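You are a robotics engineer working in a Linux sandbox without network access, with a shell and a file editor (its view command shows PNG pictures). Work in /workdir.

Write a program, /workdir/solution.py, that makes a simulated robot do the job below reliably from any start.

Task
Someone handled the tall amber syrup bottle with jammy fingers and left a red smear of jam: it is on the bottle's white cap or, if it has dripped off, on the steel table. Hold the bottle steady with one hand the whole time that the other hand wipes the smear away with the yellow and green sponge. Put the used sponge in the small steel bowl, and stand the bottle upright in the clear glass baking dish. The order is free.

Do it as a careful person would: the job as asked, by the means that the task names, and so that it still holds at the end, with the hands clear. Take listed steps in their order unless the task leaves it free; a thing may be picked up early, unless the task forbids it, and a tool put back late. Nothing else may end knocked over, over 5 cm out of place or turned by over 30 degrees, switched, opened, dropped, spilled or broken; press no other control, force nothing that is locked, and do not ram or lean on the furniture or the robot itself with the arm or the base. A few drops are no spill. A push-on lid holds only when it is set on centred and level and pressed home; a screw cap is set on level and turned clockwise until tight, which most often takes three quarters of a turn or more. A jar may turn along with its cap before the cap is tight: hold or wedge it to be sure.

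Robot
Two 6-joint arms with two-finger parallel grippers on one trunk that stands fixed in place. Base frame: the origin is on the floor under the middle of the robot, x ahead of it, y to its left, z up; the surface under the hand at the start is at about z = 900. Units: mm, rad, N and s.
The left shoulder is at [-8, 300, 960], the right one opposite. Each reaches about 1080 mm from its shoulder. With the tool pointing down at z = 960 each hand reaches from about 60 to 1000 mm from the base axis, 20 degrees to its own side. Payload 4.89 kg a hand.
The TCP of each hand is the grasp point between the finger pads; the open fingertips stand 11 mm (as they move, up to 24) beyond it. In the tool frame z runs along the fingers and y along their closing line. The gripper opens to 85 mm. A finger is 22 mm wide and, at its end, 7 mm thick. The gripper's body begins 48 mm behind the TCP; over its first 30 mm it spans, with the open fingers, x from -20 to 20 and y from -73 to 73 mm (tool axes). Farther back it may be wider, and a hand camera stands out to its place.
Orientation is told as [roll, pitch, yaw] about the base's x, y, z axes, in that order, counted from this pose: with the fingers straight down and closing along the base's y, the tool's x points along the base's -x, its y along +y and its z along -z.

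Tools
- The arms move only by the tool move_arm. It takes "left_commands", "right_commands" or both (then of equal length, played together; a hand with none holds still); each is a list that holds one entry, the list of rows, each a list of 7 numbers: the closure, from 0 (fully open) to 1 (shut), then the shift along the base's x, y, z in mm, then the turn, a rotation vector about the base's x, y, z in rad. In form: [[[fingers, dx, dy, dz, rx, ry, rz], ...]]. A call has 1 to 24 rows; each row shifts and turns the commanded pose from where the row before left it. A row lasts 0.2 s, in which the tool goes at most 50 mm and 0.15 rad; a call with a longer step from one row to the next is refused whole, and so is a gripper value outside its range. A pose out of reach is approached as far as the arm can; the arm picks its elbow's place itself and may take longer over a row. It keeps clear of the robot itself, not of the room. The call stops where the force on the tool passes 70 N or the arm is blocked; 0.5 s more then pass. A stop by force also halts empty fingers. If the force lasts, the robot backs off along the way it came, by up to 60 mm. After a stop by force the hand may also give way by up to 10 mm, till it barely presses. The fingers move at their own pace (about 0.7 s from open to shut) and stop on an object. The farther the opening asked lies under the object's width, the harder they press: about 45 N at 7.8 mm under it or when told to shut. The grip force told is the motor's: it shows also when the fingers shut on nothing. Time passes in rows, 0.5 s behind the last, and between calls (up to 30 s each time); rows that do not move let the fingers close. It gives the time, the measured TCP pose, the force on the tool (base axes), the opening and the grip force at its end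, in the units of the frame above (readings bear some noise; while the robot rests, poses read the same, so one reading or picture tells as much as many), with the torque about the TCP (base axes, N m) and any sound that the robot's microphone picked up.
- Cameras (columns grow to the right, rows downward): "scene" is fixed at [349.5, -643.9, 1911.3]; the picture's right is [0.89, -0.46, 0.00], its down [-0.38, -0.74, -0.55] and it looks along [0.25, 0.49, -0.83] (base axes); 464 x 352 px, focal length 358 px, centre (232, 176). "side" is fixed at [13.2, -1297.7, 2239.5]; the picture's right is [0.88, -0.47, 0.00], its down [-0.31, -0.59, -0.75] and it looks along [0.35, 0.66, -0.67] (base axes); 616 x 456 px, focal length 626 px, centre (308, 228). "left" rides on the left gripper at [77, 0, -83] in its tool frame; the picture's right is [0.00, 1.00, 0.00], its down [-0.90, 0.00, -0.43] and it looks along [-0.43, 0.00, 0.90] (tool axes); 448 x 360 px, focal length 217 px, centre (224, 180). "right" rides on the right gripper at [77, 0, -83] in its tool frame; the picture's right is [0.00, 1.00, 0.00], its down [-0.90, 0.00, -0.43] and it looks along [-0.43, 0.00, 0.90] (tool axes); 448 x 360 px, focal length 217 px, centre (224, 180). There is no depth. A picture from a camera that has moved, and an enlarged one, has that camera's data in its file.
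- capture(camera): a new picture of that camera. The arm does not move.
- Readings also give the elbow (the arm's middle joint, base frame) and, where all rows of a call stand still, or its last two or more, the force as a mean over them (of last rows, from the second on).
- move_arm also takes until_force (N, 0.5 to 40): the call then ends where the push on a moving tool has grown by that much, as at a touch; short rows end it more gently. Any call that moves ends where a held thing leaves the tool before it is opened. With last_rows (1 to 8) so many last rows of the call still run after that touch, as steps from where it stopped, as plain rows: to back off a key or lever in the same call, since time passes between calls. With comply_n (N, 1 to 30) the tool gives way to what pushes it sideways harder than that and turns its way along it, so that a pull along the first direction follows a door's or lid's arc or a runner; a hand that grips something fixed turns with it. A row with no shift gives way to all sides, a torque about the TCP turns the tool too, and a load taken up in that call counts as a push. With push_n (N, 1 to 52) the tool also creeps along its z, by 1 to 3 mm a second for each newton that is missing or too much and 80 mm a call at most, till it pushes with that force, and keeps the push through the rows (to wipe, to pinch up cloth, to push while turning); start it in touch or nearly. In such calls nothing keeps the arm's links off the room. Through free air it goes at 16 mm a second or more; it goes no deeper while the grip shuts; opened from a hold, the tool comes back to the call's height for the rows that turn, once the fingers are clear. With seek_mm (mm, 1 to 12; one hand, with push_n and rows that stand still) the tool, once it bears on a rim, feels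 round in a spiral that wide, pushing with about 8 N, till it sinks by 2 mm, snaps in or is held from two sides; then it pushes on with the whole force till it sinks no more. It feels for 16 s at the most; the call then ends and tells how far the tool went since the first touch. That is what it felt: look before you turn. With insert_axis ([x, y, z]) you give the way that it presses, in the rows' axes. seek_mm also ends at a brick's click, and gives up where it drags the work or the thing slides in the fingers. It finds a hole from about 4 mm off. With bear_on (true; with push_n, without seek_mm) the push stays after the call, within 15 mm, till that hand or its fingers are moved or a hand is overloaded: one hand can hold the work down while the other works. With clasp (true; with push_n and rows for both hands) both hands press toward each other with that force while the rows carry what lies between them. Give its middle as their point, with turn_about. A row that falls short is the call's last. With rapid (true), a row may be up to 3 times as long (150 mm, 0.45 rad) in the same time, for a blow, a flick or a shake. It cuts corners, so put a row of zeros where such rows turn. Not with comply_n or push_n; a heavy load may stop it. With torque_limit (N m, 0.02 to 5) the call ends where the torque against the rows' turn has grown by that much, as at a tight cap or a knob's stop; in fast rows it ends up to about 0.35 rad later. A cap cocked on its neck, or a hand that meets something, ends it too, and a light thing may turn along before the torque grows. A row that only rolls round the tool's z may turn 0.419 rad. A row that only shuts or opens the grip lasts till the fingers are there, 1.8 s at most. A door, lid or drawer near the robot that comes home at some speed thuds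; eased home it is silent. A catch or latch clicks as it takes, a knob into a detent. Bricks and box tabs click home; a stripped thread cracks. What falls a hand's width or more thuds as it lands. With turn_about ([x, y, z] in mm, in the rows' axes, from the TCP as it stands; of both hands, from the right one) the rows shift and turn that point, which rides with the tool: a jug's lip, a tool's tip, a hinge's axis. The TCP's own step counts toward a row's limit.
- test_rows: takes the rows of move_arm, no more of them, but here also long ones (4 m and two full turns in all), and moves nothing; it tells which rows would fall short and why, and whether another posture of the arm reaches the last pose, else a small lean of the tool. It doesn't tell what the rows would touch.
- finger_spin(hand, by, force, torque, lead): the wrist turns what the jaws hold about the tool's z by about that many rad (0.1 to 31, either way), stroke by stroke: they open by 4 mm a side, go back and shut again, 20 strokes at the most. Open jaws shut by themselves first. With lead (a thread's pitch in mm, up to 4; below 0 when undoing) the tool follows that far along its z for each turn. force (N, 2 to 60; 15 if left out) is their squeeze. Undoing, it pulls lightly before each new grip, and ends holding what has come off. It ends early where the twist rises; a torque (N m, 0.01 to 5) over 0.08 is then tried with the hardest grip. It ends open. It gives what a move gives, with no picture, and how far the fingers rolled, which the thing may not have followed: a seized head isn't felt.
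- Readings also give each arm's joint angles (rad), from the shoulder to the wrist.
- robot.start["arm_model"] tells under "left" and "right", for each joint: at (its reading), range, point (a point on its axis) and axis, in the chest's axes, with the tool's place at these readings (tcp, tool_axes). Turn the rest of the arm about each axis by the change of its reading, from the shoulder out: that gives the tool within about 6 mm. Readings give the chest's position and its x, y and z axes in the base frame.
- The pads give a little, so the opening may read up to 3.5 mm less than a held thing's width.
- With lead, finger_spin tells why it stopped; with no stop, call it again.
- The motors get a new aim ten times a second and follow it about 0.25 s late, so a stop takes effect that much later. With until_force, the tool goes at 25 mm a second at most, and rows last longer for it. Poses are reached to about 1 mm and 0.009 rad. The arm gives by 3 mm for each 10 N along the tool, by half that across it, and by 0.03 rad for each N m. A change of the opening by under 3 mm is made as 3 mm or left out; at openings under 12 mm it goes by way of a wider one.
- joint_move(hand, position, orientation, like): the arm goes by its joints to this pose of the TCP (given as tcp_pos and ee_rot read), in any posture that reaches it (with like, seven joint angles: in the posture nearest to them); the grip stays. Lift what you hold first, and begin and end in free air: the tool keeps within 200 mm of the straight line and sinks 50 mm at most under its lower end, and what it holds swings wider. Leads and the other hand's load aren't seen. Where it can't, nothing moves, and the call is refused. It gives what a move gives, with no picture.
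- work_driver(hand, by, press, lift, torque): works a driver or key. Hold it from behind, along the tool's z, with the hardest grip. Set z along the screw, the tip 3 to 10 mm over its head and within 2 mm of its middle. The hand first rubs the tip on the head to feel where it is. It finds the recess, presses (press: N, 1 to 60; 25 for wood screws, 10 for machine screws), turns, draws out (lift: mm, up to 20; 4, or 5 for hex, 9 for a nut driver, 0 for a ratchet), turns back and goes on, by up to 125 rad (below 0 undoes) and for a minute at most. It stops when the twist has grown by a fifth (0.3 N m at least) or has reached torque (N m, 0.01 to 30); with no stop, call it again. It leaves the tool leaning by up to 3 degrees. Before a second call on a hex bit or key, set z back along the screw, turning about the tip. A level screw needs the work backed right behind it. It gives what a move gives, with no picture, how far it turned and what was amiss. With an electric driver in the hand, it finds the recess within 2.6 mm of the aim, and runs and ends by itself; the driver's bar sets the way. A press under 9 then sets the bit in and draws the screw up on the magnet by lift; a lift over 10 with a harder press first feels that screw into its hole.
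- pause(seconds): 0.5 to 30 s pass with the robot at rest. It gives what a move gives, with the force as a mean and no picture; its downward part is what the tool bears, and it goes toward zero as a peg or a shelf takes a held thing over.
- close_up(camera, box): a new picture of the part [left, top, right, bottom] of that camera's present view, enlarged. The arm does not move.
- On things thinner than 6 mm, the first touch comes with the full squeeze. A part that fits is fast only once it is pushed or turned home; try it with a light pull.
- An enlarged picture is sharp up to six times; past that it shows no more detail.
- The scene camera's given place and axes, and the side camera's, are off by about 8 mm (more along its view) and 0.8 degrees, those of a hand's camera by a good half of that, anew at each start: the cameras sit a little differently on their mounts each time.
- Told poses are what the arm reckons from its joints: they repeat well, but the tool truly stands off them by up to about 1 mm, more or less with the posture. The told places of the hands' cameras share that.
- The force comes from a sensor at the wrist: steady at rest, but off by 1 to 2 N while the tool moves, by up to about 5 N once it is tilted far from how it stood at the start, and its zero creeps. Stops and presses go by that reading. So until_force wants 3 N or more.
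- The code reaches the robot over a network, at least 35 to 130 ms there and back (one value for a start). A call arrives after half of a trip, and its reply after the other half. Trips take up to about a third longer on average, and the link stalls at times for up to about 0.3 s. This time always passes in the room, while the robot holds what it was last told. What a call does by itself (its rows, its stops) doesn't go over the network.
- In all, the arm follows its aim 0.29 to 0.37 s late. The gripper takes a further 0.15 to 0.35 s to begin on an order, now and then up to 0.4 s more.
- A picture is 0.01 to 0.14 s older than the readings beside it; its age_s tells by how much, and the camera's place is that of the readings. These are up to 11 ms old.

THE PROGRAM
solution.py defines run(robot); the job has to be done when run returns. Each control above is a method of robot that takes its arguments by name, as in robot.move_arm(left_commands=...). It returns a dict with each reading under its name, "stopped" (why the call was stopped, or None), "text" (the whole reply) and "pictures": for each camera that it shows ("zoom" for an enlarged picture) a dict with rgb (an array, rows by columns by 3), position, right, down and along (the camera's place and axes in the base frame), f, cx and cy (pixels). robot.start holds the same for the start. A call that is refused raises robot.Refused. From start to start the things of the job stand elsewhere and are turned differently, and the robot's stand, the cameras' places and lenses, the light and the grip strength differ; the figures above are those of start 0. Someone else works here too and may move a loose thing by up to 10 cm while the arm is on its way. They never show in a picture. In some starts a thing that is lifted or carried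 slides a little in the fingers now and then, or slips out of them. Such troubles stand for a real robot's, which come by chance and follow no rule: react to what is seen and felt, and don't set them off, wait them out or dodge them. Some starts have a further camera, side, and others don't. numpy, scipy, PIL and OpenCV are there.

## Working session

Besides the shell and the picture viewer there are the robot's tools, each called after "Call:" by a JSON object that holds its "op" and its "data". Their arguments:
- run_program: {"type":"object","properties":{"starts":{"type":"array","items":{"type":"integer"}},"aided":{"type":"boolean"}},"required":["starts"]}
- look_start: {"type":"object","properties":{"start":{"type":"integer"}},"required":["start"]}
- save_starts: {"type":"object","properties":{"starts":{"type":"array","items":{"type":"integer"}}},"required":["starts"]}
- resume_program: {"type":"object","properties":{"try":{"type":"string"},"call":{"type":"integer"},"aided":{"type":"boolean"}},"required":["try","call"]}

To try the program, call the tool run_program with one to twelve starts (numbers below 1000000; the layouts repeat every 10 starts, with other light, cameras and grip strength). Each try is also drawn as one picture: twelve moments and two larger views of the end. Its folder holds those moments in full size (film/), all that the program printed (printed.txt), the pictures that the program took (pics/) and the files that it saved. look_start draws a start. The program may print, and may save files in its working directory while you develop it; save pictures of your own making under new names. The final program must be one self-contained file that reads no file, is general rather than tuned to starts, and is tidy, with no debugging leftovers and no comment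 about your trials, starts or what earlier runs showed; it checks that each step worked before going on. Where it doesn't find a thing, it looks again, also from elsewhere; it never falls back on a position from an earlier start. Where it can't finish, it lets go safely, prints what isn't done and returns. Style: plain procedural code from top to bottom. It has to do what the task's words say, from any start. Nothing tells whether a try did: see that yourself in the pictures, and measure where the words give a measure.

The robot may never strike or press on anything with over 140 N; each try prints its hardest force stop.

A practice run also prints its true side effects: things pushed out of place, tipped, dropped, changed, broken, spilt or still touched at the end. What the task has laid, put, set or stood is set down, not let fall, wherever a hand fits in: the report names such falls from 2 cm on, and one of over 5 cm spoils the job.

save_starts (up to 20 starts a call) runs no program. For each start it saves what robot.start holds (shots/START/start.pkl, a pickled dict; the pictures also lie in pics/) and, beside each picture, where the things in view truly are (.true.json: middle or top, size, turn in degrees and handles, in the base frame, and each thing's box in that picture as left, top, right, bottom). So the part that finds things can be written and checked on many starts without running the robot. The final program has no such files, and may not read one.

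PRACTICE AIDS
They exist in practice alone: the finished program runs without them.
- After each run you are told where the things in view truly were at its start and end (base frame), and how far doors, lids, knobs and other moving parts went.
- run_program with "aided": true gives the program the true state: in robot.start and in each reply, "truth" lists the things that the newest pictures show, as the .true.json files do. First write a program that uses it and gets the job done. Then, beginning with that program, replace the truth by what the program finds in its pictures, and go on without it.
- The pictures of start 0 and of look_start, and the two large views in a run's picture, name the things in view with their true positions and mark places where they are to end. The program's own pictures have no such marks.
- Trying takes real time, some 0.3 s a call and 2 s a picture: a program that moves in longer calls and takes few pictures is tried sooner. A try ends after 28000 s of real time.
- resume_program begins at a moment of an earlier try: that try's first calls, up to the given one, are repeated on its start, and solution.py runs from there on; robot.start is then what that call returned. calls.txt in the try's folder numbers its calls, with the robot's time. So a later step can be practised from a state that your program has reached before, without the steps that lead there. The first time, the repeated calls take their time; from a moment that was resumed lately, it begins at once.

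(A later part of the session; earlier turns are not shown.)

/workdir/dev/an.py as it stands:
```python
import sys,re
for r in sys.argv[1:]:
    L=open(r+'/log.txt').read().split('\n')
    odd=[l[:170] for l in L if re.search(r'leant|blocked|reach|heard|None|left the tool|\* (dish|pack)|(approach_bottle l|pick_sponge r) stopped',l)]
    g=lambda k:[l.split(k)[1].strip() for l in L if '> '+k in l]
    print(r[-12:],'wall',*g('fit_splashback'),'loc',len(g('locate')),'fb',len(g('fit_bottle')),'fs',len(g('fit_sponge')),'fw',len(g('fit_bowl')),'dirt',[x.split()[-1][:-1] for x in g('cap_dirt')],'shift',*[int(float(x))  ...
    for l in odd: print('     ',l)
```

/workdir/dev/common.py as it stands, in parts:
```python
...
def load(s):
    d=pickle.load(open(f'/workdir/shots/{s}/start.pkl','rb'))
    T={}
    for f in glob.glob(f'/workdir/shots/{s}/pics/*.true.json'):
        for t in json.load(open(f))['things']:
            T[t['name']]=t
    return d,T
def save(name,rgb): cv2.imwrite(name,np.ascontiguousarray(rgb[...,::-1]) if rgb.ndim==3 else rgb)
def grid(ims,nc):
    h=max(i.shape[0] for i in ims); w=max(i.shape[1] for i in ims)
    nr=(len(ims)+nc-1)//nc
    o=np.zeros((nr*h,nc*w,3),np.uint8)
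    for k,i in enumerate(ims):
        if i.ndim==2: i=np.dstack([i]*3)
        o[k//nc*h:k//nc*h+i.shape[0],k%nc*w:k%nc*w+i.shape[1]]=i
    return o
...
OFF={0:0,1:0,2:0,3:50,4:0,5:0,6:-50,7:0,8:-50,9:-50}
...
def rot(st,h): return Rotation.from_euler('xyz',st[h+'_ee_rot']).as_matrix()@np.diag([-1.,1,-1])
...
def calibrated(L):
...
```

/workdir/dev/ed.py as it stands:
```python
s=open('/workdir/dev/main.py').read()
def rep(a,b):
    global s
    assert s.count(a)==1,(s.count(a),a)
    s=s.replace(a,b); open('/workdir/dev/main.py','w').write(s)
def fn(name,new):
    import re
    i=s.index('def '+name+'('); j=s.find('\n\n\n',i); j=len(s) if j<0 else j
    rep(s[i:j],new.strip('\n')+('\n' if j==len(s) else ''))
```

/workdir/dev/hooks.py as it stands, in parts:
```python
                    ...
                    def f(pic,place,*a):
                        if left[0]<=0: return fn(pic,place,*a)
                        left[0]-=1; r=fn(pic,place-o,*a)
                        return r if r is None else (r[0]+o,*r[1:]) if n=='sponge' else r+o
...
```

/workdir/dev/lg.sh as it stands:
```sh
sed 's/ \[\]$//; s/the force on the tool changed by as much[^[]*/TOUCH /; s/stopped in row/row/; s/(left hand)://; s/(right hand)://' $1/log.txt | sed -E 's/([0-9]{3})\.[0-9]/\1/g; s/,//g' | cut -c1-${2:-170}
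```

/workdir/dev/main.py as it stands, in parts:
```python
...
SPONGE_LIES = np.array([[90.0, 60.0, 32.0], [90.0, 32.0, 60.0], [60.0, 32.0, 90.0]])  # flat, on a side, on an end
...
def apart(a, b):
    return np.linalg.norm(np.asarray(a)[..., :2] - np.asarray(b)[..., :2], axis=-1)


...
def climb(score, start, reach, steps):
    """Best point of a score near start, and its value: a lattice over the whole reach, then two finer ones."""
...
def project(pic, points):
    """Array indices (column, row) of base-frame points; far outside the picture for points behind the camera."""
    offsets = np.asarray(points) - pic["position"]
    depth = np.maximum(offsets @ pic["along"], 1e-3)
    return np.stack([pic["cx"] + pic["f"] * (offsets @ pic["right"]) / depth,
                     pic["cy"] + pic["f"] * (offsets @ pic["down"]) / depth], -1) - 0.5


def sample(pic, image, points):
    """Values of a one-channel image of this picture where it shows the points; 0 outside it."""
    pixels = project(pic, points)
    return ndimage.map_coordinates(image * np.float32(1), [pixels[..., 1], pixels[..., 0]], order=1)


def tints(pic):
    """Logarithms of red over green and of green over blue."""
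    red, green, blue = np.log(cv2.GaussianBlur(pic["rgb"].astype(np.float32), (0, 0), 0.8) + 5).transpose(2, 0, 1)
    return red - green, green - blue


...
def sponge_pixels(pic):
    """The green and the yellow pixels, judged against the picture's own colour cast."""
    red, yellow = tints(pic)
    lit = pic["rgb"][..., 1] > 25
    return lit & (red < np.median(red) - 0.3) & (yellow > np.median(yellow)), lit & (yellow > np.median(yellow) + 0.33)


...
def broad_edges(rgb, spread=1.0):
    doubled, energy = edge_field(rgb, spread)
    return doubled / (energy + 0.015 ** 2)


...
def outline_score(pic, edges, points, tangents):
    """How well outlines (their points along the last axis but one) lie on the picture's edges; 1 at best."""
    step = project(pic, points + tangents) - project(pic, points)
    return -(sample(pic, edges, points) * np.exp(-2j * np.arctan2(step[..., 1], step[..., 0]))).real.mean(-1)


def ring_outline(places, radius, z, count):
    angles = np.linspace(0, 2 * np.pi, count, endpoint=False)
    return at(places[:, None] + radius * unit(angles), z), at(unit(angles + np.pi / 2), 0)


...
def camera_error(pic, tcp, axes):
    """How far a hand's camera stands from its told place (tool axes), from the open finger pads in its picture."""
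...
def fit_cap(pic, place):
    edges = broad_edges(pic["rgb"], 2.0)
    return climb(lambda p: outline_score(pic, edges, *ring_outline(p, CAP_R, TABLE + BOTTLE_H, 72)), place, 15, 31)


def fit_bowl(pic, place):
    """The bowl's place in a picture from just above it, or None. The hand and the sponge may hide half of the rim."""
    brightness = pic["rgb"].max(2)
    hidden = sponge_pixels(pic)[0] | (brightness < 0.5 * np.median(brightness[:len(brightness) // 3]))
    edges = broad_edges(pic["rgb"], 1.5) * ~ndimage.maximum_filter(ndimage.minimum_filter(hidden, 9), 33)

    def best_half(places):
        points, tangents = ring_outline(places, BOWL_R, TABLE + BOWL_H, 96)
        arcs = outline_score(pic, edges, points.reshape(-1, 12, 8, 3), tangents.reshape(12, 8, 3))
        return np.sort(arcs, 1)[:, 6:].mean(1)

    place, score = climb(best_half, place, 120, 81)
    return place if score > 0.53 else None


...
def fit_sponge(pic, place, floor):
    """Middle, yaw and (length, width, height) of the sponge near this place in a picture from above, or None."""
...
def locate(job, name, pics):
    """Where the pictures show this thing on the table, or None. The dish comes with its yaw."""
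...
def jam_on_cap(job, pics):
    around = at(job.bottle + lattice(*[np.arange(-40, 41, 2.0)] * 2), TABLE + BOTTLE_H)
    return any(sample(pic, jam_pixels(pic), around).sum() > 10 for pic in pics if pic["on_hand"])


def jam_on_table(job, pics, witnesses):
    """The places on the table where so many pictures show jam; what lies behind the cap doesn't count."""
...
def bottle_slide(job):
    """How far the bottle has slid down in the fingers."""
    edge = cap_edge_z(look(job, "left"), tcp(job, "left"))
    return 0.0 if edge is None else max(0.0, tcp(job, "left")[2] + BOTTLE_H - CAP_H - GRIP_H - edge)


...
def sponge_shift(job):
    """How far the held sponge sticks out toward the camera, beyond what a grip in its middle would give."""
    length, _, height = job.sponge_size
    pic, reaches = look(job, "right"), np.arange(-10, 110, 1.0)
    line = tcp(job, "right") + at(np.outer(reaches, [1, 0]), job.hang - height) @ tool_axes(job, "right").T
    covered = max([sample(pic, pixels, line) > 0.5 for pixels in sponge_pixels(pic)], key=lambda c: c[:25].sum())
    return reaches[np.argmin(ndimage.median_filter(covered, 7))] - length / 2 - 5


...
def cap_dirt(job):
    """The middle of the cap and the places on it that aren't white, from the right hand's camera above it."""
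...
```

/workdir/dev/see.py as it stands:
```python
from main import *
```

Call:
{"op": "run_program", "data": {"starts": [9,8,3,7,0,4,1], "aided": true}}

```text
start 9: the program ran to its end; ended at 391 s after 223 calls; force stops 0; side effects: none; picture: runs/017_start9/film.png
truly, at the start (base frame, mm): corn syrup bottle middle [478.0, -14.0, 1037.0], turned 34.0 degrees; bench sponge middle [490.0, -166.0, 916.0]; prep bowl middle [535.0, -495.0, 930.0], turned 49.0 degrees; glass baking dish middle [635.0, 232.0, 928.0], turned -158.0 degrees
truly, at the end (base frame, mm): corn syrup bottle middle [632.0, 232.0, 1040.0], turned 67.0 degrees; bench sponge middle [533.0, -494.0, 941.0]; prep bowl middle [536.0, -491.0, 930.0], turned 49.0 degrees; glass baking dish middle [635.0, 232.0, 928.0], turned -158.0 degrees
truly, parts that move: wall cabinet right door turns from 0 (shut) to 100 (open) degrees: 0 at the start, 0 to 0 on the way, 0 at the end
scenario shove [(385, 20)]
Done: the smear is wiped away, the sponge lies in the bowl and the bottle stands in the dish.

start 8: the program ran to its end; ended at 326 s after 199 calls; force stops 0; side effects: none; picture: runs/017_start8/film.png
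truly, at the start (base frame, mm): corn syrup bottle middle [472.0, -5.0, 1037.0], turned 32.0 degrees; bench sponge middle [731.0, -153.0, 916.0]; prep bowl middle [798.0, -325.0, 930.0], turned -92.0 degrees; glass baking dish middle [615.0, 266.0, 928.0], turned -94.0 degrees
truly, at the end (base frame, mm): corn syrup bottle middle [617.0, 260.0, 1040.0], turned 71.0 degrees; bench sponge middle [798.0, -325.0, 937.0]; prep bowl middle [798.0, -325.0, 930.0], turned -92.0 degrees; glass baking dish middle [615.0, 266.0, 928.0], turned -94.0 degrees
truly, parts that move: wall cabinet right door turns from 0 (shut) to 100 (open) degrees: 0 at the start, 0 to 0 on the way, 0 at the end
scenario shove [(415, 75)]
Done: the smear is wiped away, the sponge lies in the bowl and the bottle stands in the dish.

start 3: the program ran to its end; ended at 365 s after 224 calls; force stops 0; side effects: none; picture: runs/017_start3/film.png
truly, at the start (base frame, mm): corn syrup bottle middle [607.0, 4.0, 1037.0], turned -14.0 degrees; bench sponge middle [578.0, -264.0, 916.0]; prep bowl middle [849.0, -218.0, 930.0], turned -75.0 degrees; glass baking dish middle [733.0, 280.0, 928.0], turned -5.0 degrees
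truly, at the end (base frame, mm): corn syrup bottle middle [738.0, 285.0, 1040.0], turned 9.0 degrees; bench sponge middle [849.0, -216.0, 938.0]; prep bowl middle [849.0, -218.0, 930.0], turned -75.0 degrees; glass baking dish middle [733.0, 280.0, 928.0], turned -5.0 degrees; coffee filter pack middle [835.0, 535.0, 964.0], turned 0.0 degrees
truly, parts that move: wall cabinet right door turns from 0 (shut) to 100 (open) degrees: 0 at the start, 0 to 0 on the way, 0 at the end
scenario shove [(700, 30)]
Done: the smear is wiped away, the sponge lies in the bowl and the bottle stands in the dish.

start 7: the program ran to its end; ended at 395 s after 229 calls; force stops 0; side effects: none; picture: runs/017_start7/film.png
truly, at the start (base frame, mm): corn syrup bottle middle [540.0, 50.0, 1037.0], turned -90.0 degrees; bench sponge middle [562.0, -88.0, 916.0]; prep bowl middle [766.0, -270.0, 930.0], turned 47.0 degrees; glass baking dish middle [764.0, 192.0, 928.0], turned -95.0 degrees
truly, at the end (base frame, mm): corn syrup bottle middle [758.0, 195.0, 1040.0], turned -70.0 degrees; bench sponge middle [765.0, -269.0, 939.0]; prep bowl middle [765.0, -270.0, 930.0], turned 47.0 degrees; glass baking dish middle [764.0, 192.0, 928.0], turned -95.0 degrees
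truly, parts that move: wall cabinet right door turns from 0 (shut) to 100 (open) degrees: 0 at the start, 0 to 0 on the way, 0 at the end
scenario shove [(540, 150)]
Done: the smear is wiped away, the sponge lies in the bowl and the bottle stands in the dish.

start 0: the program ran to its end; ended at 340 s after 206 calls; force stops 0; side effects: none; picture: runs/017_start0/film.png
truly, at the start (base frame, mm): corn syrup bottle middle [540.0, 0.0, 1037.0], turned -90.0 degrees; bench sponge middle [745.0, -285.0, 916.0]; prep bowl middle [528.0, -461.0, 930.0], turned 49.0 degrees; glass baking dish middle [789.0, 68.0, 928.0], turned 93.0 degrees
truly, at the end (base frame, mm): corn syrup bottle middle [797.0, 73.0, 1040.0], turned -75.0 degrees; bench sponge middle [526.0, -461.0, 938.0]; prep bowl middle [527.0, -461.0, 930.0], turned 49.0 degrees; glass baking dish middle [789.0, 68.0, 928.0], turned 93.0 degrees
truly, parts that move: wall cabinet right door turns from 0 (shut) to 100 (open) degrees: 0 at the start, 0 to 0 on the way, 0 at the end; steel table top drawer slides from 0 (shut) to 420 (open) mm: 0 at the start, 0 to 0 on the way, 0 at the end; steel table second drawer slides from 0 (shut) to 420 (open) mm: 0 at the start, 0 to 0 on the way, 0 at the end
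scenario shove [(540, -100), 'noside']
Done: the smear is wiped away, the sponge lies in the bowl and the bottle stands in the dish.

start 4: the program ran to its end; ended at 373 s after 232 calls; force stops 0; side effects: none; picture: runs/017_start4/film.png
truly, at the start (base frame, mm): corn syrup bottle middle [544.0, 35.0, 1037.0], turned -59.0 degrees; bench sponge middle [439.0, -115.0, 916.0]; prep bowl middle [731.0, -262.0, 930.0], turned -94.0 degrees; glass baking dish middle [677.0, 299.0, 928.0], turned 76.0 degrees
truly, at the end (base frame, mm): corn syrup bottle middle [672.0, 292.0, 1040.0], turned -34.0 degrees; bench sponge middle [730.0, -262.0, 937.0]; prep bowl middle [731.0, -262.0, 930.0], turned -94.0 degrees; glass baking dish middle [677.0, 299.0, 928.0], turned 76.0 degrees
truly, parts that move: wall cabinet right door turns from 0 (shut) to 100 (open) degrees: 0 at the start, 0 to 0 on the way, 0 at the end
scenario shove [(480, -15)]
Done: the smear is wiped away, the sponge lies in the bowl and the bottle stands in the dish.

start 1: the program ran to its end; ended at 436 s after 266 calls; force stops 0; side effects: none; picture: runs/017_start1/film.png
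truly, at the start (base frame, mm): corn syrup bottle middle [555.0, -13.0, 1037.0], turned -40.0 degrees; bench sponge middle [649.0, -307.0, 916.0]; prep bowl middle [745.0, -158.0, 930.0], turned 173.0 degrees; glass baking dish middle [695.0, 266.0, 928.0], turned 178.0 degrees
truly, at the end (base frame, mm): corn syrup bottle middle [688.0, 266.0, 1040.0], turned -8.0 degrees; bench sponge middle [744.0, -157.0, 938.0]; prep bowl middle [744.0, -158.0, 930.0], turned 173.0 degrees; glass baking dish middle [695.0, 266.0, 928.0], turned 178.0 degrees; coffee filter pack middle [785.0, 535.0, 964.0], turned 0.0 degrees
truly, parts that move: wall cabinet right door turns from 0 (shut) to 100 (open) degrees: 0 at the start, 0 to 0 on the way, 0 at the end
scenario shove [(650, -40)]
Done: the smear is wiped away, the sponge lies in the bowl and the bottle stands in the dish.
```

```bash
cd /workdir; python3 dev/an.py runs/017_*
```

```text
s/017_start0 wall 914.0 loc 6 fb 13 fs 3 fw 3 dirt ['2302', '0'] shift 3 4 3 3 | slides 0 0 0 0 0 0 0 0 0 0 0 0 0 0 0 0 | low 0.6 2.8
s/017_start1 wall 913.0 loc 6 fb 18 fs 3 fw 2 dirt ['1977', '0'] shift 2 4 2 | slides 0 46 0 0 0 0 0 0 0 0 0 0 0 0 0 0 0 0 0 0 0 0 0 0 0 0 0 | low 0.3 -0.2 4.4
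s/017_start3 wall 961.0 loc 6 fb 13 fs 3 fw 2 dirt ['2266', '0'] shift 1 1 0 | slides 0 0 0 0 0 0 0 0 0 0 0 0 0 0 0 0 0 0 0 0 0 0 0 | low -0.1 0.1 3.0
s/017_start4 wall 910.0 loc 6 fb 13 fs 3 fw 2 dirt ['2309', '0'] shift 1 1 0 | slides 0 0 0 0 0 0 0 0 0 0 0 0 0 0 0 0 0 0 0 0 0 0 0 | low 0.7 0.4 3.2
s/017_start7 wall 908.0 loc 7 fb 13 fs 3 fw 2 dirt ['2308', '0'] shift 1 1 1 | slides 0 0 0 0 0 0 0 0 0 0 0 0 0 0 0 0 0 0 0 0 0 | low 0.2 0.1 3.2
         > fit_bottle  None
         > fit_bottle  None
s/017_start8 wall 855.0 loc 6 fb 13 fs 3 fw 2 dirt ['2220', '0'] shift 0 1 -1 | slides 0 2 2 2 2 2 0 0 0 0 0 0 0 0 0 | low 3.5 3.3
s/017_start9 wall 860.0 loc 6 fb 13 fs 4 fw 3 dirt ['2288', '0'] shift 1 1 3 -49 1 | slides 0 0 0 0 0 0 0 0 0 0 0 0 0 0 0 0 | low 0.5 3.3
```

```bash
cd /workdir; sh dev/lg.sh runs/017_start9 120 | grep -B6 -A3 "shift  -49"; cd dev; python3 - <<'E'
from common import *
from see import *
L=pickle.load(open('../runs/017_start9/log.pkl','rb'))
p=[e[2] for e in L if e[0]=='sponge_shift'][3]
g,y=sponge_pixels(p); r,yy=tints(p)
print(np.median(r),np.median(yy)); print(r[130:260:10,224].round(2).tolist()); print(yy[130:260:10,224].round(2).tolist()); print(p['rgb'][130:260:10,224].tolist())
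save('o.png',grid([p['rgb'],(g*255+y*120).astype(np.uint8)],2))
E
```

```text
   > make_room  1.3
268 travel r - [474 -300 1344] [0.6 -0.7 1.0] 42.5 6.4
272 travel r - [474 -299 1015] [0.5 -0.6 0.2] 42.5 6.6
274 travel r - [543 -498 1015] [-0.4 0.0 1.0] 42.5 6.6
   * sponge -> [541 -506 995]  rel [-2 -8 -20]
   > fit_bowl  [ 531 -496]
   > sponge_shift  -49.0
281 travel r - [399 -210 1015] [0.5 -1.2 0.7] 42.5 6.7
286 lay_sponge r row 23  TOUCH [400 -210 937] [0.5 -0.8 1.3] 42.8 7.1
288 set_opening r - [400 -210 936] [0.6 -0.5 1.1] 71.5 0.1
0.13256049 0.18380451
[0.12999999523162842, 0.17000000178813934, -0.09000000357627869, -0.44999998807907104, -0.5, -0.49000000953674316, -0.49000000953674316, -0.5400000214576721, -0.5199999809265137, -0.5199999809265137, -0.49000000953674316, -0.44999998807907104, -0.4099999964237213]
[0.20000000298023224, 0.7099999785423279, 0.3799999952316284, 0.46000000834465027, 0.49000000953674316, 0.5199999809265137, 0.5199999809265137, 0.5299999713897705, 0.550000011920929, 0.5400000214576721, 0.5, 0.5099999904632568, 0.44999998807907104]
[[37, 32, 25], [88, 73, 33], [36, 41, 28], [22, 38, 22], [21, 39, 22], [18, 32, 17], [18, 32, 17], [16, 31, 16], [14, 27, 13], [14, 27, 14], [13, 24, 13], [13, 22, 12], [18, 29, 17]]
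```

View /workdir/dev/o.png

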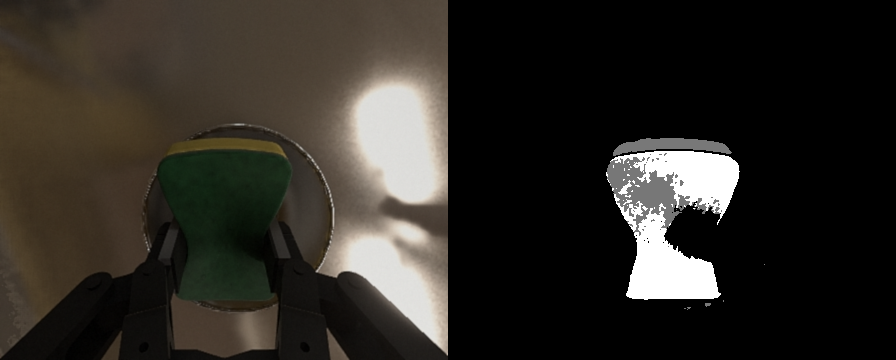

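```bash
cd /workdir/dev; python3 - <<'E'
from ed import *
rep('''    covered = max([sample(pic, pixels, line) > 0.5 for pixels in sponge_pixels(pic)], key=lambda c: c[:25].sum())
    return reaches[np.argmin(ndimage.median_filter(covered, 7))] - length / 2 - 5''','''    green, yellow = [ndimage.median_filter(sample(pic, pixels, line), 9) > 0.5 for pixels in sponge_pixels(pic)]
    return reaches[green if green.any() else yellow].max(initial=0) - length / 2 - 5''')
rep('lit = pic["rgb"][..., 1] > 25','lit = pic["rgb"][..., 1] > 15')
E
cat > t11.py <<'E'
from common import *
from see import *
import see,sys
from multiprocessing import Pool
def bowl(pic,place):
    sc=[]; c0=see.climb
    def c(*a):
        r=c0(*a); sc.append(r); return r
    see.climb=c; see.fit_bowl(pic,place); see.climb=c0
    return sc[0]
def one(r):
    out=[]; rng=np.random.default_rng(len(r)+int(r.split('start')[-1]))
    for p0 in calibrated(pickle.load(open(r+'/log.pkl','rb'))):
      for v,gain in (('as is',1),('dark',0.65*rng.uniform(.9,1.1,3)),('bright',1.35*rng.uniform(.9,1.1,3))):
        p=dict(p0,rgb=np.clip(p0['rgb']*gain+(rng.normal(0,1.5,p0['rgb'].shape) if v!='as is' else 0),0,255).astype(np.uint8)); st=p['st']
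        if p['cam']!='right': continue
        if p['tag']=='sponge_shift':
            see.look=lambda *a:p
            out.append((('shift',v),r,sponge_shift(SimpleNamespace(reading=st,hang=38,sponge_size=SPONGE_LIES[0]))))
        if p['tag'] in('pick_sponge','stow_sponge') and st['right_opening']>60:
            c=np.array(p['T']['sponge']['centre']); f=fit_sponge(p,c,c[2]-16)
            out.append((('sponge',v),r,99 if f is None else apart(f[0],c)))
        if p['tag']=='stow_sponge':
            c=np.array(p['T']['bowl']['centre']); f,s=bowl(p,np.array(st['right_tcp_pos'][:2]))
            out+=[(('bowl err',v),r,apart(f,c)),(('bowl score',v),r,s)]
    return out
R=sum(Pool(2).map(one,sorted(glob.glob('/workdir/runs/01[567]_*'))),[])
for k in sorted({r[0] for r in R}):
    A=sorted((float(r[2]),r[1][-8:]) for r in R if r[0]==k); f=lambda A:' '.join('%.2f(%s)'%a for a in A)
    print(k,len(A),f(A[:3]),'med %.2f'%A[len(A)//2][0],f(A[-3:]))
E
OMP_NUM_THREADS=1 python3 t11.py
```

```text
multiprocessing.pool.RemoteTraceback: 
"""
Traceback (most recent call last):
  File "/workdir/dev/t11.py", line 19, in one
    out.append((('shift',v),r,sponge_shift(SimpleNamespace(reading=st,hang=38,sponge_size=SPONGE_LIES[0]))))
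                              ~~~~~~~~~~~~^^^^^^^^^^^^^^^^^^^^^^^^^^^^^^^^^^^^^^^^^^^^^^^^^^^^^^^^^^^^^^^^
  File "/workdir/dev/main.py", line 715, in sponge_shift
    pic, reaches = look(job, "right"), np.arange(-10, 110, 1.0)
                   ~~~~^^^^^^^^^^^^^^
  File "/workdir/dev/main.py", line 490, in look
    settle(job)
    ~~~~~~^^^^^
  File "/workdir/dev/main.py", line 424, in settle
    job.reading = job.robot.pause(seconds=0.5)
                  ^^^^^^^^^
AttributeError: 'types.SimpleNamespace' object has no attribute 'robot'
"""

The above exception was the direct cause of the following exception:

Traceback (most recent call last):
  File "/workdir/dev/t11.py", line 27, in <module>
    R=sum(Pool(2).map(one,sorted(glob.glob('/workdir/runs/01[567]_*'))),[])
          ~~~~~~~~~~~^^^^^^^^^^^^^^^^^^^^^^^^^^^^^^^^^^^^^^^^^^^^^^^^^^
AttributeError: 'types.SimpleNamespace' object has no attribute 'robot'
```

```bash
cd /workdir/dev; sed -i 's/^import see,sys/import main as see,sys/' t11.py; OMP_NUM_THREADS=1 python3 t11.py 2>&1 | tail -14
```

```text
('bowl err', 'as is') 58 0.76(start108) 0.77(start105) 1.04(6_start4) med 2.84 5.73(start109) 5.87(7_start9) 6.71(6_start2)
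('bowl err', 'bright') 58 0.76(start108) 0.77(start105) 1.04(6_start4) med 2.74 5.17(start109) 5.87(7_start9) 6.73(6_start2)
('bowl err', 'dark') 58 0.76(start108) 0.77(start105) 0.84(6_start4) med 2.76 4.57(start117) 5.28(start109) 6.73(6_start2)
('bowl score', 'as is') 58 0.61(start109) 0.63(start119) 0.63(6_start2) med 0.88 0.91(7_start3) 0.92(start108) 0.92(start103)
('bowl score', 'bright') 58 0.61(start109) 0.64(6_start2) 0.67(start119) med 0.88 0.92(7_start3) 0.92(start108) 0.92(start103)
('bowl score', 'dark') 58 0.62(start109) 0.62(6_start2) 0.66(start119) med 0.88 0.91(start108) 0.91(7_start1) 0.92(start103)
('shift', 'as is') 86 -4.00(start105) -4.00(start108) -3.00(6_start5) med 0.00 3.00(7_start0) 3.00(start110) 4.00(6_start0)
('shift', 'bright') 86 -4.00(start105) -4.00(start108) -3.00(6_start5) med 0.00 3.00(start110) 4.00(6_start0) 11.00(7_start9)
('shift', 'dark') 86 -4.00(start105) -4.00(start105) -4.00(start108) med 0.00 3.00(7_start0) 3.00(start110) 4.00(6_start0)
('sponge', 'as is') 80 0.00(7_start3) 0.20(7_start3) 0.39(start103) med 2.45 4.85(start109) 4.92(start109) 5.41(start105)
('sponge', 'bright') 80 0.00(7_start3) 0.17(7_start3) 0.68(start117) med 2.48 4.91(start109) 4.97(start109) 5.51(start105)
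('sponge', 'dark') 80 0.00(6_start3) 0.00(7_start3) 0.21(7_start3) med 2.41 4.81(start109) 4.84(start109) 5.46(start105)
```

```bash
cd /workdir/dev; python3 - <<'E'
from ed import *
rep("def fit_bowl(pic, place):","def fit_bowl(pic, expected):")
rep('''    place, score = climb(best_half, place, 120, 81)
    return place if score > 0.53 else None''','''    place, score = climb(best_half, expected, 120, 81)
    return place if score > (0.45 if apart(place, expected) < 20 else 0.53) else None''')
E
cat > t12.py <<'E'
from common import *
from main import *
import main
from multiprocessing import Pool
def one(r):
    out=[]; s=int(r.split('start')[-1]); rng=np.random.default_rng(len(r)+s)
    C=calibrated(pickle.load(open(r+'/log.pkl','rb')))
    for v,g0 in (('dark',0.65),('bright',1.35)):
        G={c:g0*rng.uniform(.9,1.1,3) for c in('left','right','scene','side')}; G['zoom']=G['right']
        mod=lambda p:dict(p,rgb=np.clip(p['rgb']*G[p['cam']]+rng.normal(0,1.5,p['rgb'].shape),0,255).astype(np.uint8))
        Q=[mod(p) for p in C if p['tag']=='survey' and p['cam']!='side'][2:5]; T={k:np.array(t['centre'][:2]) for k,t in Q[-1]['T'].items()}
        job=SimpleNamespace(wall=911+OFF[s%10])
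        for n in('bottle','dish','bowl','sponge'):
            f=locate(job,n,Q); out.append(((n,v),r,999 if f is None else apart(f,T[n]))); setattr(job,n,np.r_[T[n],0][:2+(n=='dish')] if f is None else f)
        out+=[(('capjam',v),r,jam_on_cap(job,Q)),(('tablejam',v),r,len(jam_on_table(job,Q,2)))]
        Z=[p for p in C if p['cam']=='zoom']
        for k,p in (('dirty',Z[0]),('clean',Z[-1])):
            main.look_closely=lambda *a:mod(p); job.bottle=np.array(p['T']['bottle']['centre'][:2])
            try: out.append(((k,v),r,len(cap_dirt(job)[1])))
            except RuntimeError: out.append(((k,v),r,-1))
        for p in C:
            if p['tag']=='bottle_slide':
                main.look=lambda *a:mod(p); job.reading=p['st']
                out.append((('slide err',v),r,bottle_slide(job)-(p['st']['left_tcp_pos'][2]-p['T']['bottle']['centre'][2]-29.5)))
    return out
R=sum(Pool(2).map(one,sorted(glob.glob('/workdir/runs/01[56]_*')+glob.glob('/workdir/runs/009_*'))),[])
for k in sorted({r[0] for r in R}):
    A=sorted((float(r[2]),r[1][-8:]) for r in R if r[0]==k); f=lambda A:' '.join('%.0f(%s)'%a for a in A)
    print(k,len(A),f(A[:2]),'med %.0f'%A[len(A)//2][0],f(A[-3:]))
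E
OMP_NUM_THREADS=1 python3 t12.py 2>&1 | tail -20
```

```text
('bottle', 'bright') 26 1(6_start0) 1(start103) med 4 5(start102) 6(6_start5) 6(_start15)
('bottle', 'dark') 26 1(6_start0) 1(start103) med 4 5(start102) 6(6_start5) 7(_start15)
('bowl', 'bright') 26 2(start117) 3(_start13) med 8 9(6_start0) 14(start105) 15(start102)
('bowl', 'dark') 26 2(start117) 3(_start13) med 8 9(start119) 14(start105) 15(start102)
('capjam', 'bright') 26 1(6_start0) 1(6_start1) med 1 1(start110) 1(start117) 1(start119)
('capjam', 'dark') 26 1(6_start0) 1(6_start1) med 1 1(start110) 1(start117) 1(start119)
('clean', 'bright') 26 0(6_start0) 0(6_start1) med 0 23(6_start3) 110(_start18) 124(6_start2)
('clean', 'dark') 26 0(6_start0) 0(6_start1) med 0 109(_start18) 173(6_start2) 196(_start14)
('dirty', 'bright') 26 1828(_start14) 1943(6_start2) med 2272 2551(_start13) 2598(start103) 2609(start105)
('dirty', 'dark') 26 2073(6_start5) 2120(_start18) med 2284 2554(start117) 2612(start105) 2645(start103)
('dish', 'bright') 26 1(start106) 1(_start14) med 6 8(_start11) 9(start105) 11(start107)
('dish', 'dark') 26 1(start106) 1(start119) med 6 9(start102) 10(start103) 11(start107)
('slide err', 'bright') 281 -8(6_start0) -5(start109) med -0 4(6_start2) 4(6_start2) 108(_start20)
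('slide err', 'dark') 281 -8(6_start0) -5(_start15) med -0 4(6_start2) 4(6_start2) 4(6_start2)
('sponge', 'bright') 26 4(9_start9) 4(_start14) med 8 16(_start16) 22(start106) 29(start102)
('sponge', 'dark') 26 4(9_start9) 4(_start14) med 8 16(_start16) 22(start106) 29(start102)
('tablejam', 'bright') 26 0(6_start0) 0(6_start1) med 0 0(start110) 0(start117) 0(start119)
('tablejam', 'dark') 26 0(6_start0) 0(6_start1) med 0 0(start110) 0(start117) 0(start119)
```

```bash
cd /workdir/dev; cat > t13.py <<'E'
from common import *
from main import *
import main
S=[];Z=[]
for r in sorted(glob.glob('/workdir/runs/01[03567]_*')+glob.glob('/workdir/runs/00[89]_*')):
    if r.endswith(('010_start5','013_start5')): continue
    for p in calibrated(pickle.load(open(r+'/log.pkl','rb'))):
        p['run']=r[-12:]
        if p['tag']=='bottle_slide': S.append(p)
        if p['cam']=='zoom': Z.append(p)
pickle.dump((S,Z),open('sz.pkl','wb'))
rng=np.random.default_rng(0); ims=[]
def mod(p,g): return dict(p,rgb=np.clip(p['rgb']*g*rng.uniform(.9,1.1,3)+rng.normal(0,1.5,p['rgb'].shape),0,255).astype(np.uint8))
n=0
for p in S:
    q=mod(p,1.4); main.look=lambda *a:q
    e=bottle_slide(SimpleNamespace(reading=p['st']))-(p['st']['left_tcp_pos'][2]-p['T']['bottle']['centre'][2]-29.5)
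    if abs(e)>12:
        n+=1
        if len(ims)<3: ims.append(q['rgb']); print(p['run'],e)
print(n,len(S)); ims+=[p['rgb'] for p in S if p['st']['left_opening']<60][:1]
for p in Z:
    q=mod(p,0.65); c=np.array(p['T']['bottle']['centre'][:2]); m,s=fit_cap(q,c); m0,s0=fit_cap(p,c)
    if apart(m,m0)>1.5 and len(ims)<8:
        print(p['run'],m-c,round(s,2),m0-c,round(s0,2)); im=q['rgb'].copy()
        for u in project(q,ring_outline(m[None],25,1175,36)[0][0]): cv2.circle(im,tuple(np.round(u).astype(int).tolist()),2,(0,255,255),-1)
        ims.append(im)
save('o.png',cv2.resize(grid(ims,4),None,fx=0.7,fy=0.7,interpolation=cv2.INTER_AREA))
E
python3 t13.py
```

```text
/009_start20 108.20000000000005
/009_start20 108.70000000000005
/009_start20 108.29999999999995
8 627
/009_start14 [-1.1 -4. ] 0.75 [ 0.2 -6. ] 0.76
```

View /workdir/dev/o.png

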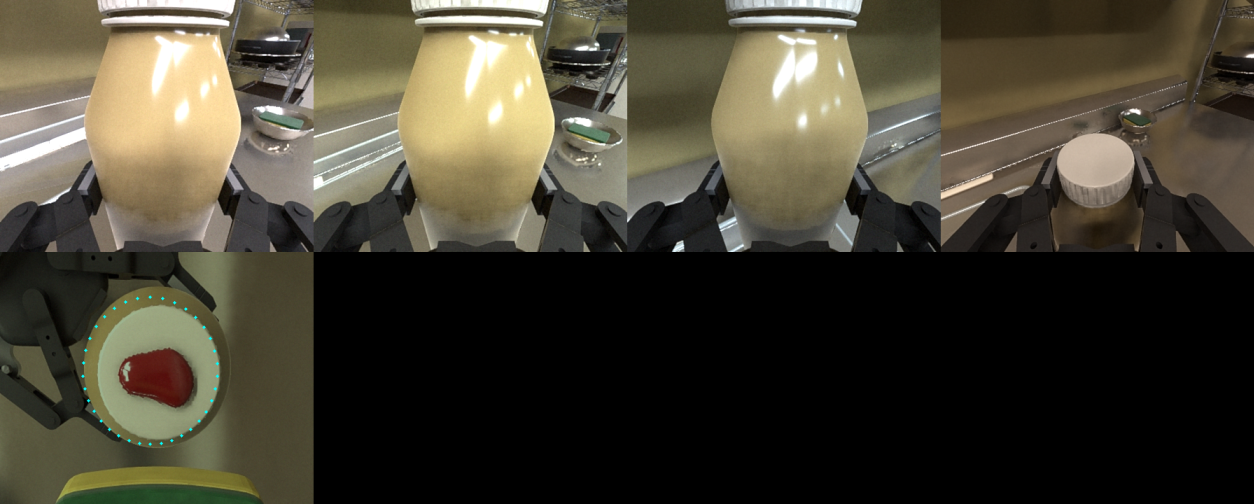

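```bash
cd /workdir/dev; cat > t14.py <<'E'
from common import *
from main import *
S,Z=pickle.load(open('sz.pkl','rb'))
o=[]
for p in Z[1::2]:
    c=np.array(p['T']['bottle']['centre'][:2]); e=broad_edges(p['rgb'],2.0)
    b,s=climb(lambda x:outline_score(p,e,*ring_outline(x[:,:2],24+x[:,2,None,None]/3,1175,72)),[*c,0],7,15)
    o.append('%s r%.1f s%.2f e%.1f'%(p['run'].replace('start','')[-7:],24+b[2]/3,s,apart(b,c)))
print(' | '.join(o))
for r in sorted(glob.glob('/workdir/runs/009_*')+glob.glob('/workdir/runs/01[56]_*')):
    L=pickle.load(open(r+'/log.pkl','rb')); o=[]
    for h in('left','right'):
        E=np.array([camera_error(e[2],np.array(e[4][h+'_tcp_pos']),rot(e[4],h)) for e in L if e[0] in('start','survey') and e[1]==h])
        if np.ptp(E,axis=0).max()>2.5: print(r[-12:],h,*E)
E
python3 t14.py
```

```text
s/008_2 r22.7 s0.95 e3.2 | s/008_7 r24.4 s0.95 e6.1 | s/008_9 r24.4 s0.95 e4.0 | /009_11 r24.3 s0.96 e5.6 | /009_13 r25.5 s0.95 e2.4 | /009_14 r22.7 s0.95 e5.3 | /009_15 r24.7 s0.95 e3.4 | /009_16 r23.7 s0.96 e5.6 | /009_18 r23.1 s0.95 e4.6 | /009_20 r24.9 s0.95 e2.5 | s/009_9 r24.3 s0.95 e3.1 | s/010_0 r23.9 s0.95 e4.4 | s/010_1 r23.7 s0.95 e5.1 | s/010_3 r23.3 s0.95 e3.3 | s/010_4 r24.5 s0.96 e4.3 | s/010_6 r23.6 s0.95 e3.3 | s/010_7 r24.4 s0.95 e6.1 | s/010_8 r25.5 s0.96 e5.4 | s/013_3 r23.3 s0.95 e3.5 | 015_101 r24.1 s0.95 e5.0 | 015_102 r23.6 s0.95 e3.6 | 015_103 r26.2 s0.96 e4.6 | 015_104 r24.2 s0.95 e2.3 | 015_105 r25.9 s0.95 e3.8 | 015_106 r24.8 s0.95 e4.5 | 015_107 r24.8 s0.95 e6.8 | 015_108 r24.6 s0.95 e6.7 | 015_109 r23.7 s0.95 e2.8 | 015_110 r23.2 s0.95 e6.9 | 015_117 r25.5 s0.95 e3.6 | 015_119 r24.2 s0.95 e1.8 | s/016_0 r23.9 s0.95 e4.2 | s/016_1 r23.7 s0.95 e5.2 | s/016_2 r22.8 s0.95 e3.4 | s/016_3 r23.3 s0.95 e3.1 | s/016_4 r24.5 s0.95 e5.0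 | s/016_5 r26.8 s0.87 e6.1 | s/016_5 r26.8 s0.88 e6.1 | s/017_0 r23.9 s0.95 e4.5 | s/017_1 r23.8 s0.95 e4.9 | s/017_3 r23.3 s0.95 e3.3 | s/017_4 r24.5 s0.95 e3.4 | s/017_7 r24.4 s0.95 e5.9 | s/017_8 r25.4 s0.96 e5.8 | s/017_9 r24.4 s0.96 e3.8
/009_start11 left [-3.1 -7.8  2.3] [ 0.6 -5.8 -0.7] [-3.1 -7.5  4. ]
/009_start16 right [-6.   4.2 -4.1] [-5.6  4.1 -1.3] [-5.5  4.1 -3.1]
/009_start18 right [ 4.9  2.1 -5.4] [ 4.5  1.7 -7.7] [ 4.7  1.8 -8.2]
/009_start20 left [ 1.  -1.5 -0.3] [ 1.1 -1.4 -0.3] [ 1.7 -1.4  2.2]
015_start101 right [ 4.2  3.  -0.5] [3.8 2.9 0.2] [ 1.6  2.9 -1.3]
015_start105 right [-4.8  0.8  9.6] [-4.9  0.5 12.3] [-7.1  0.8 10. ]
015_start119 left [0.6 4.3 0.6] [0.9 4.2 1.8] [ 0.4  4.2 -1.2]
s/016_start5 right [ 8.3  0.8 -8.8] [ 8.7  0.6 -8.3] [ 5.9  0.4 -8.3]
```

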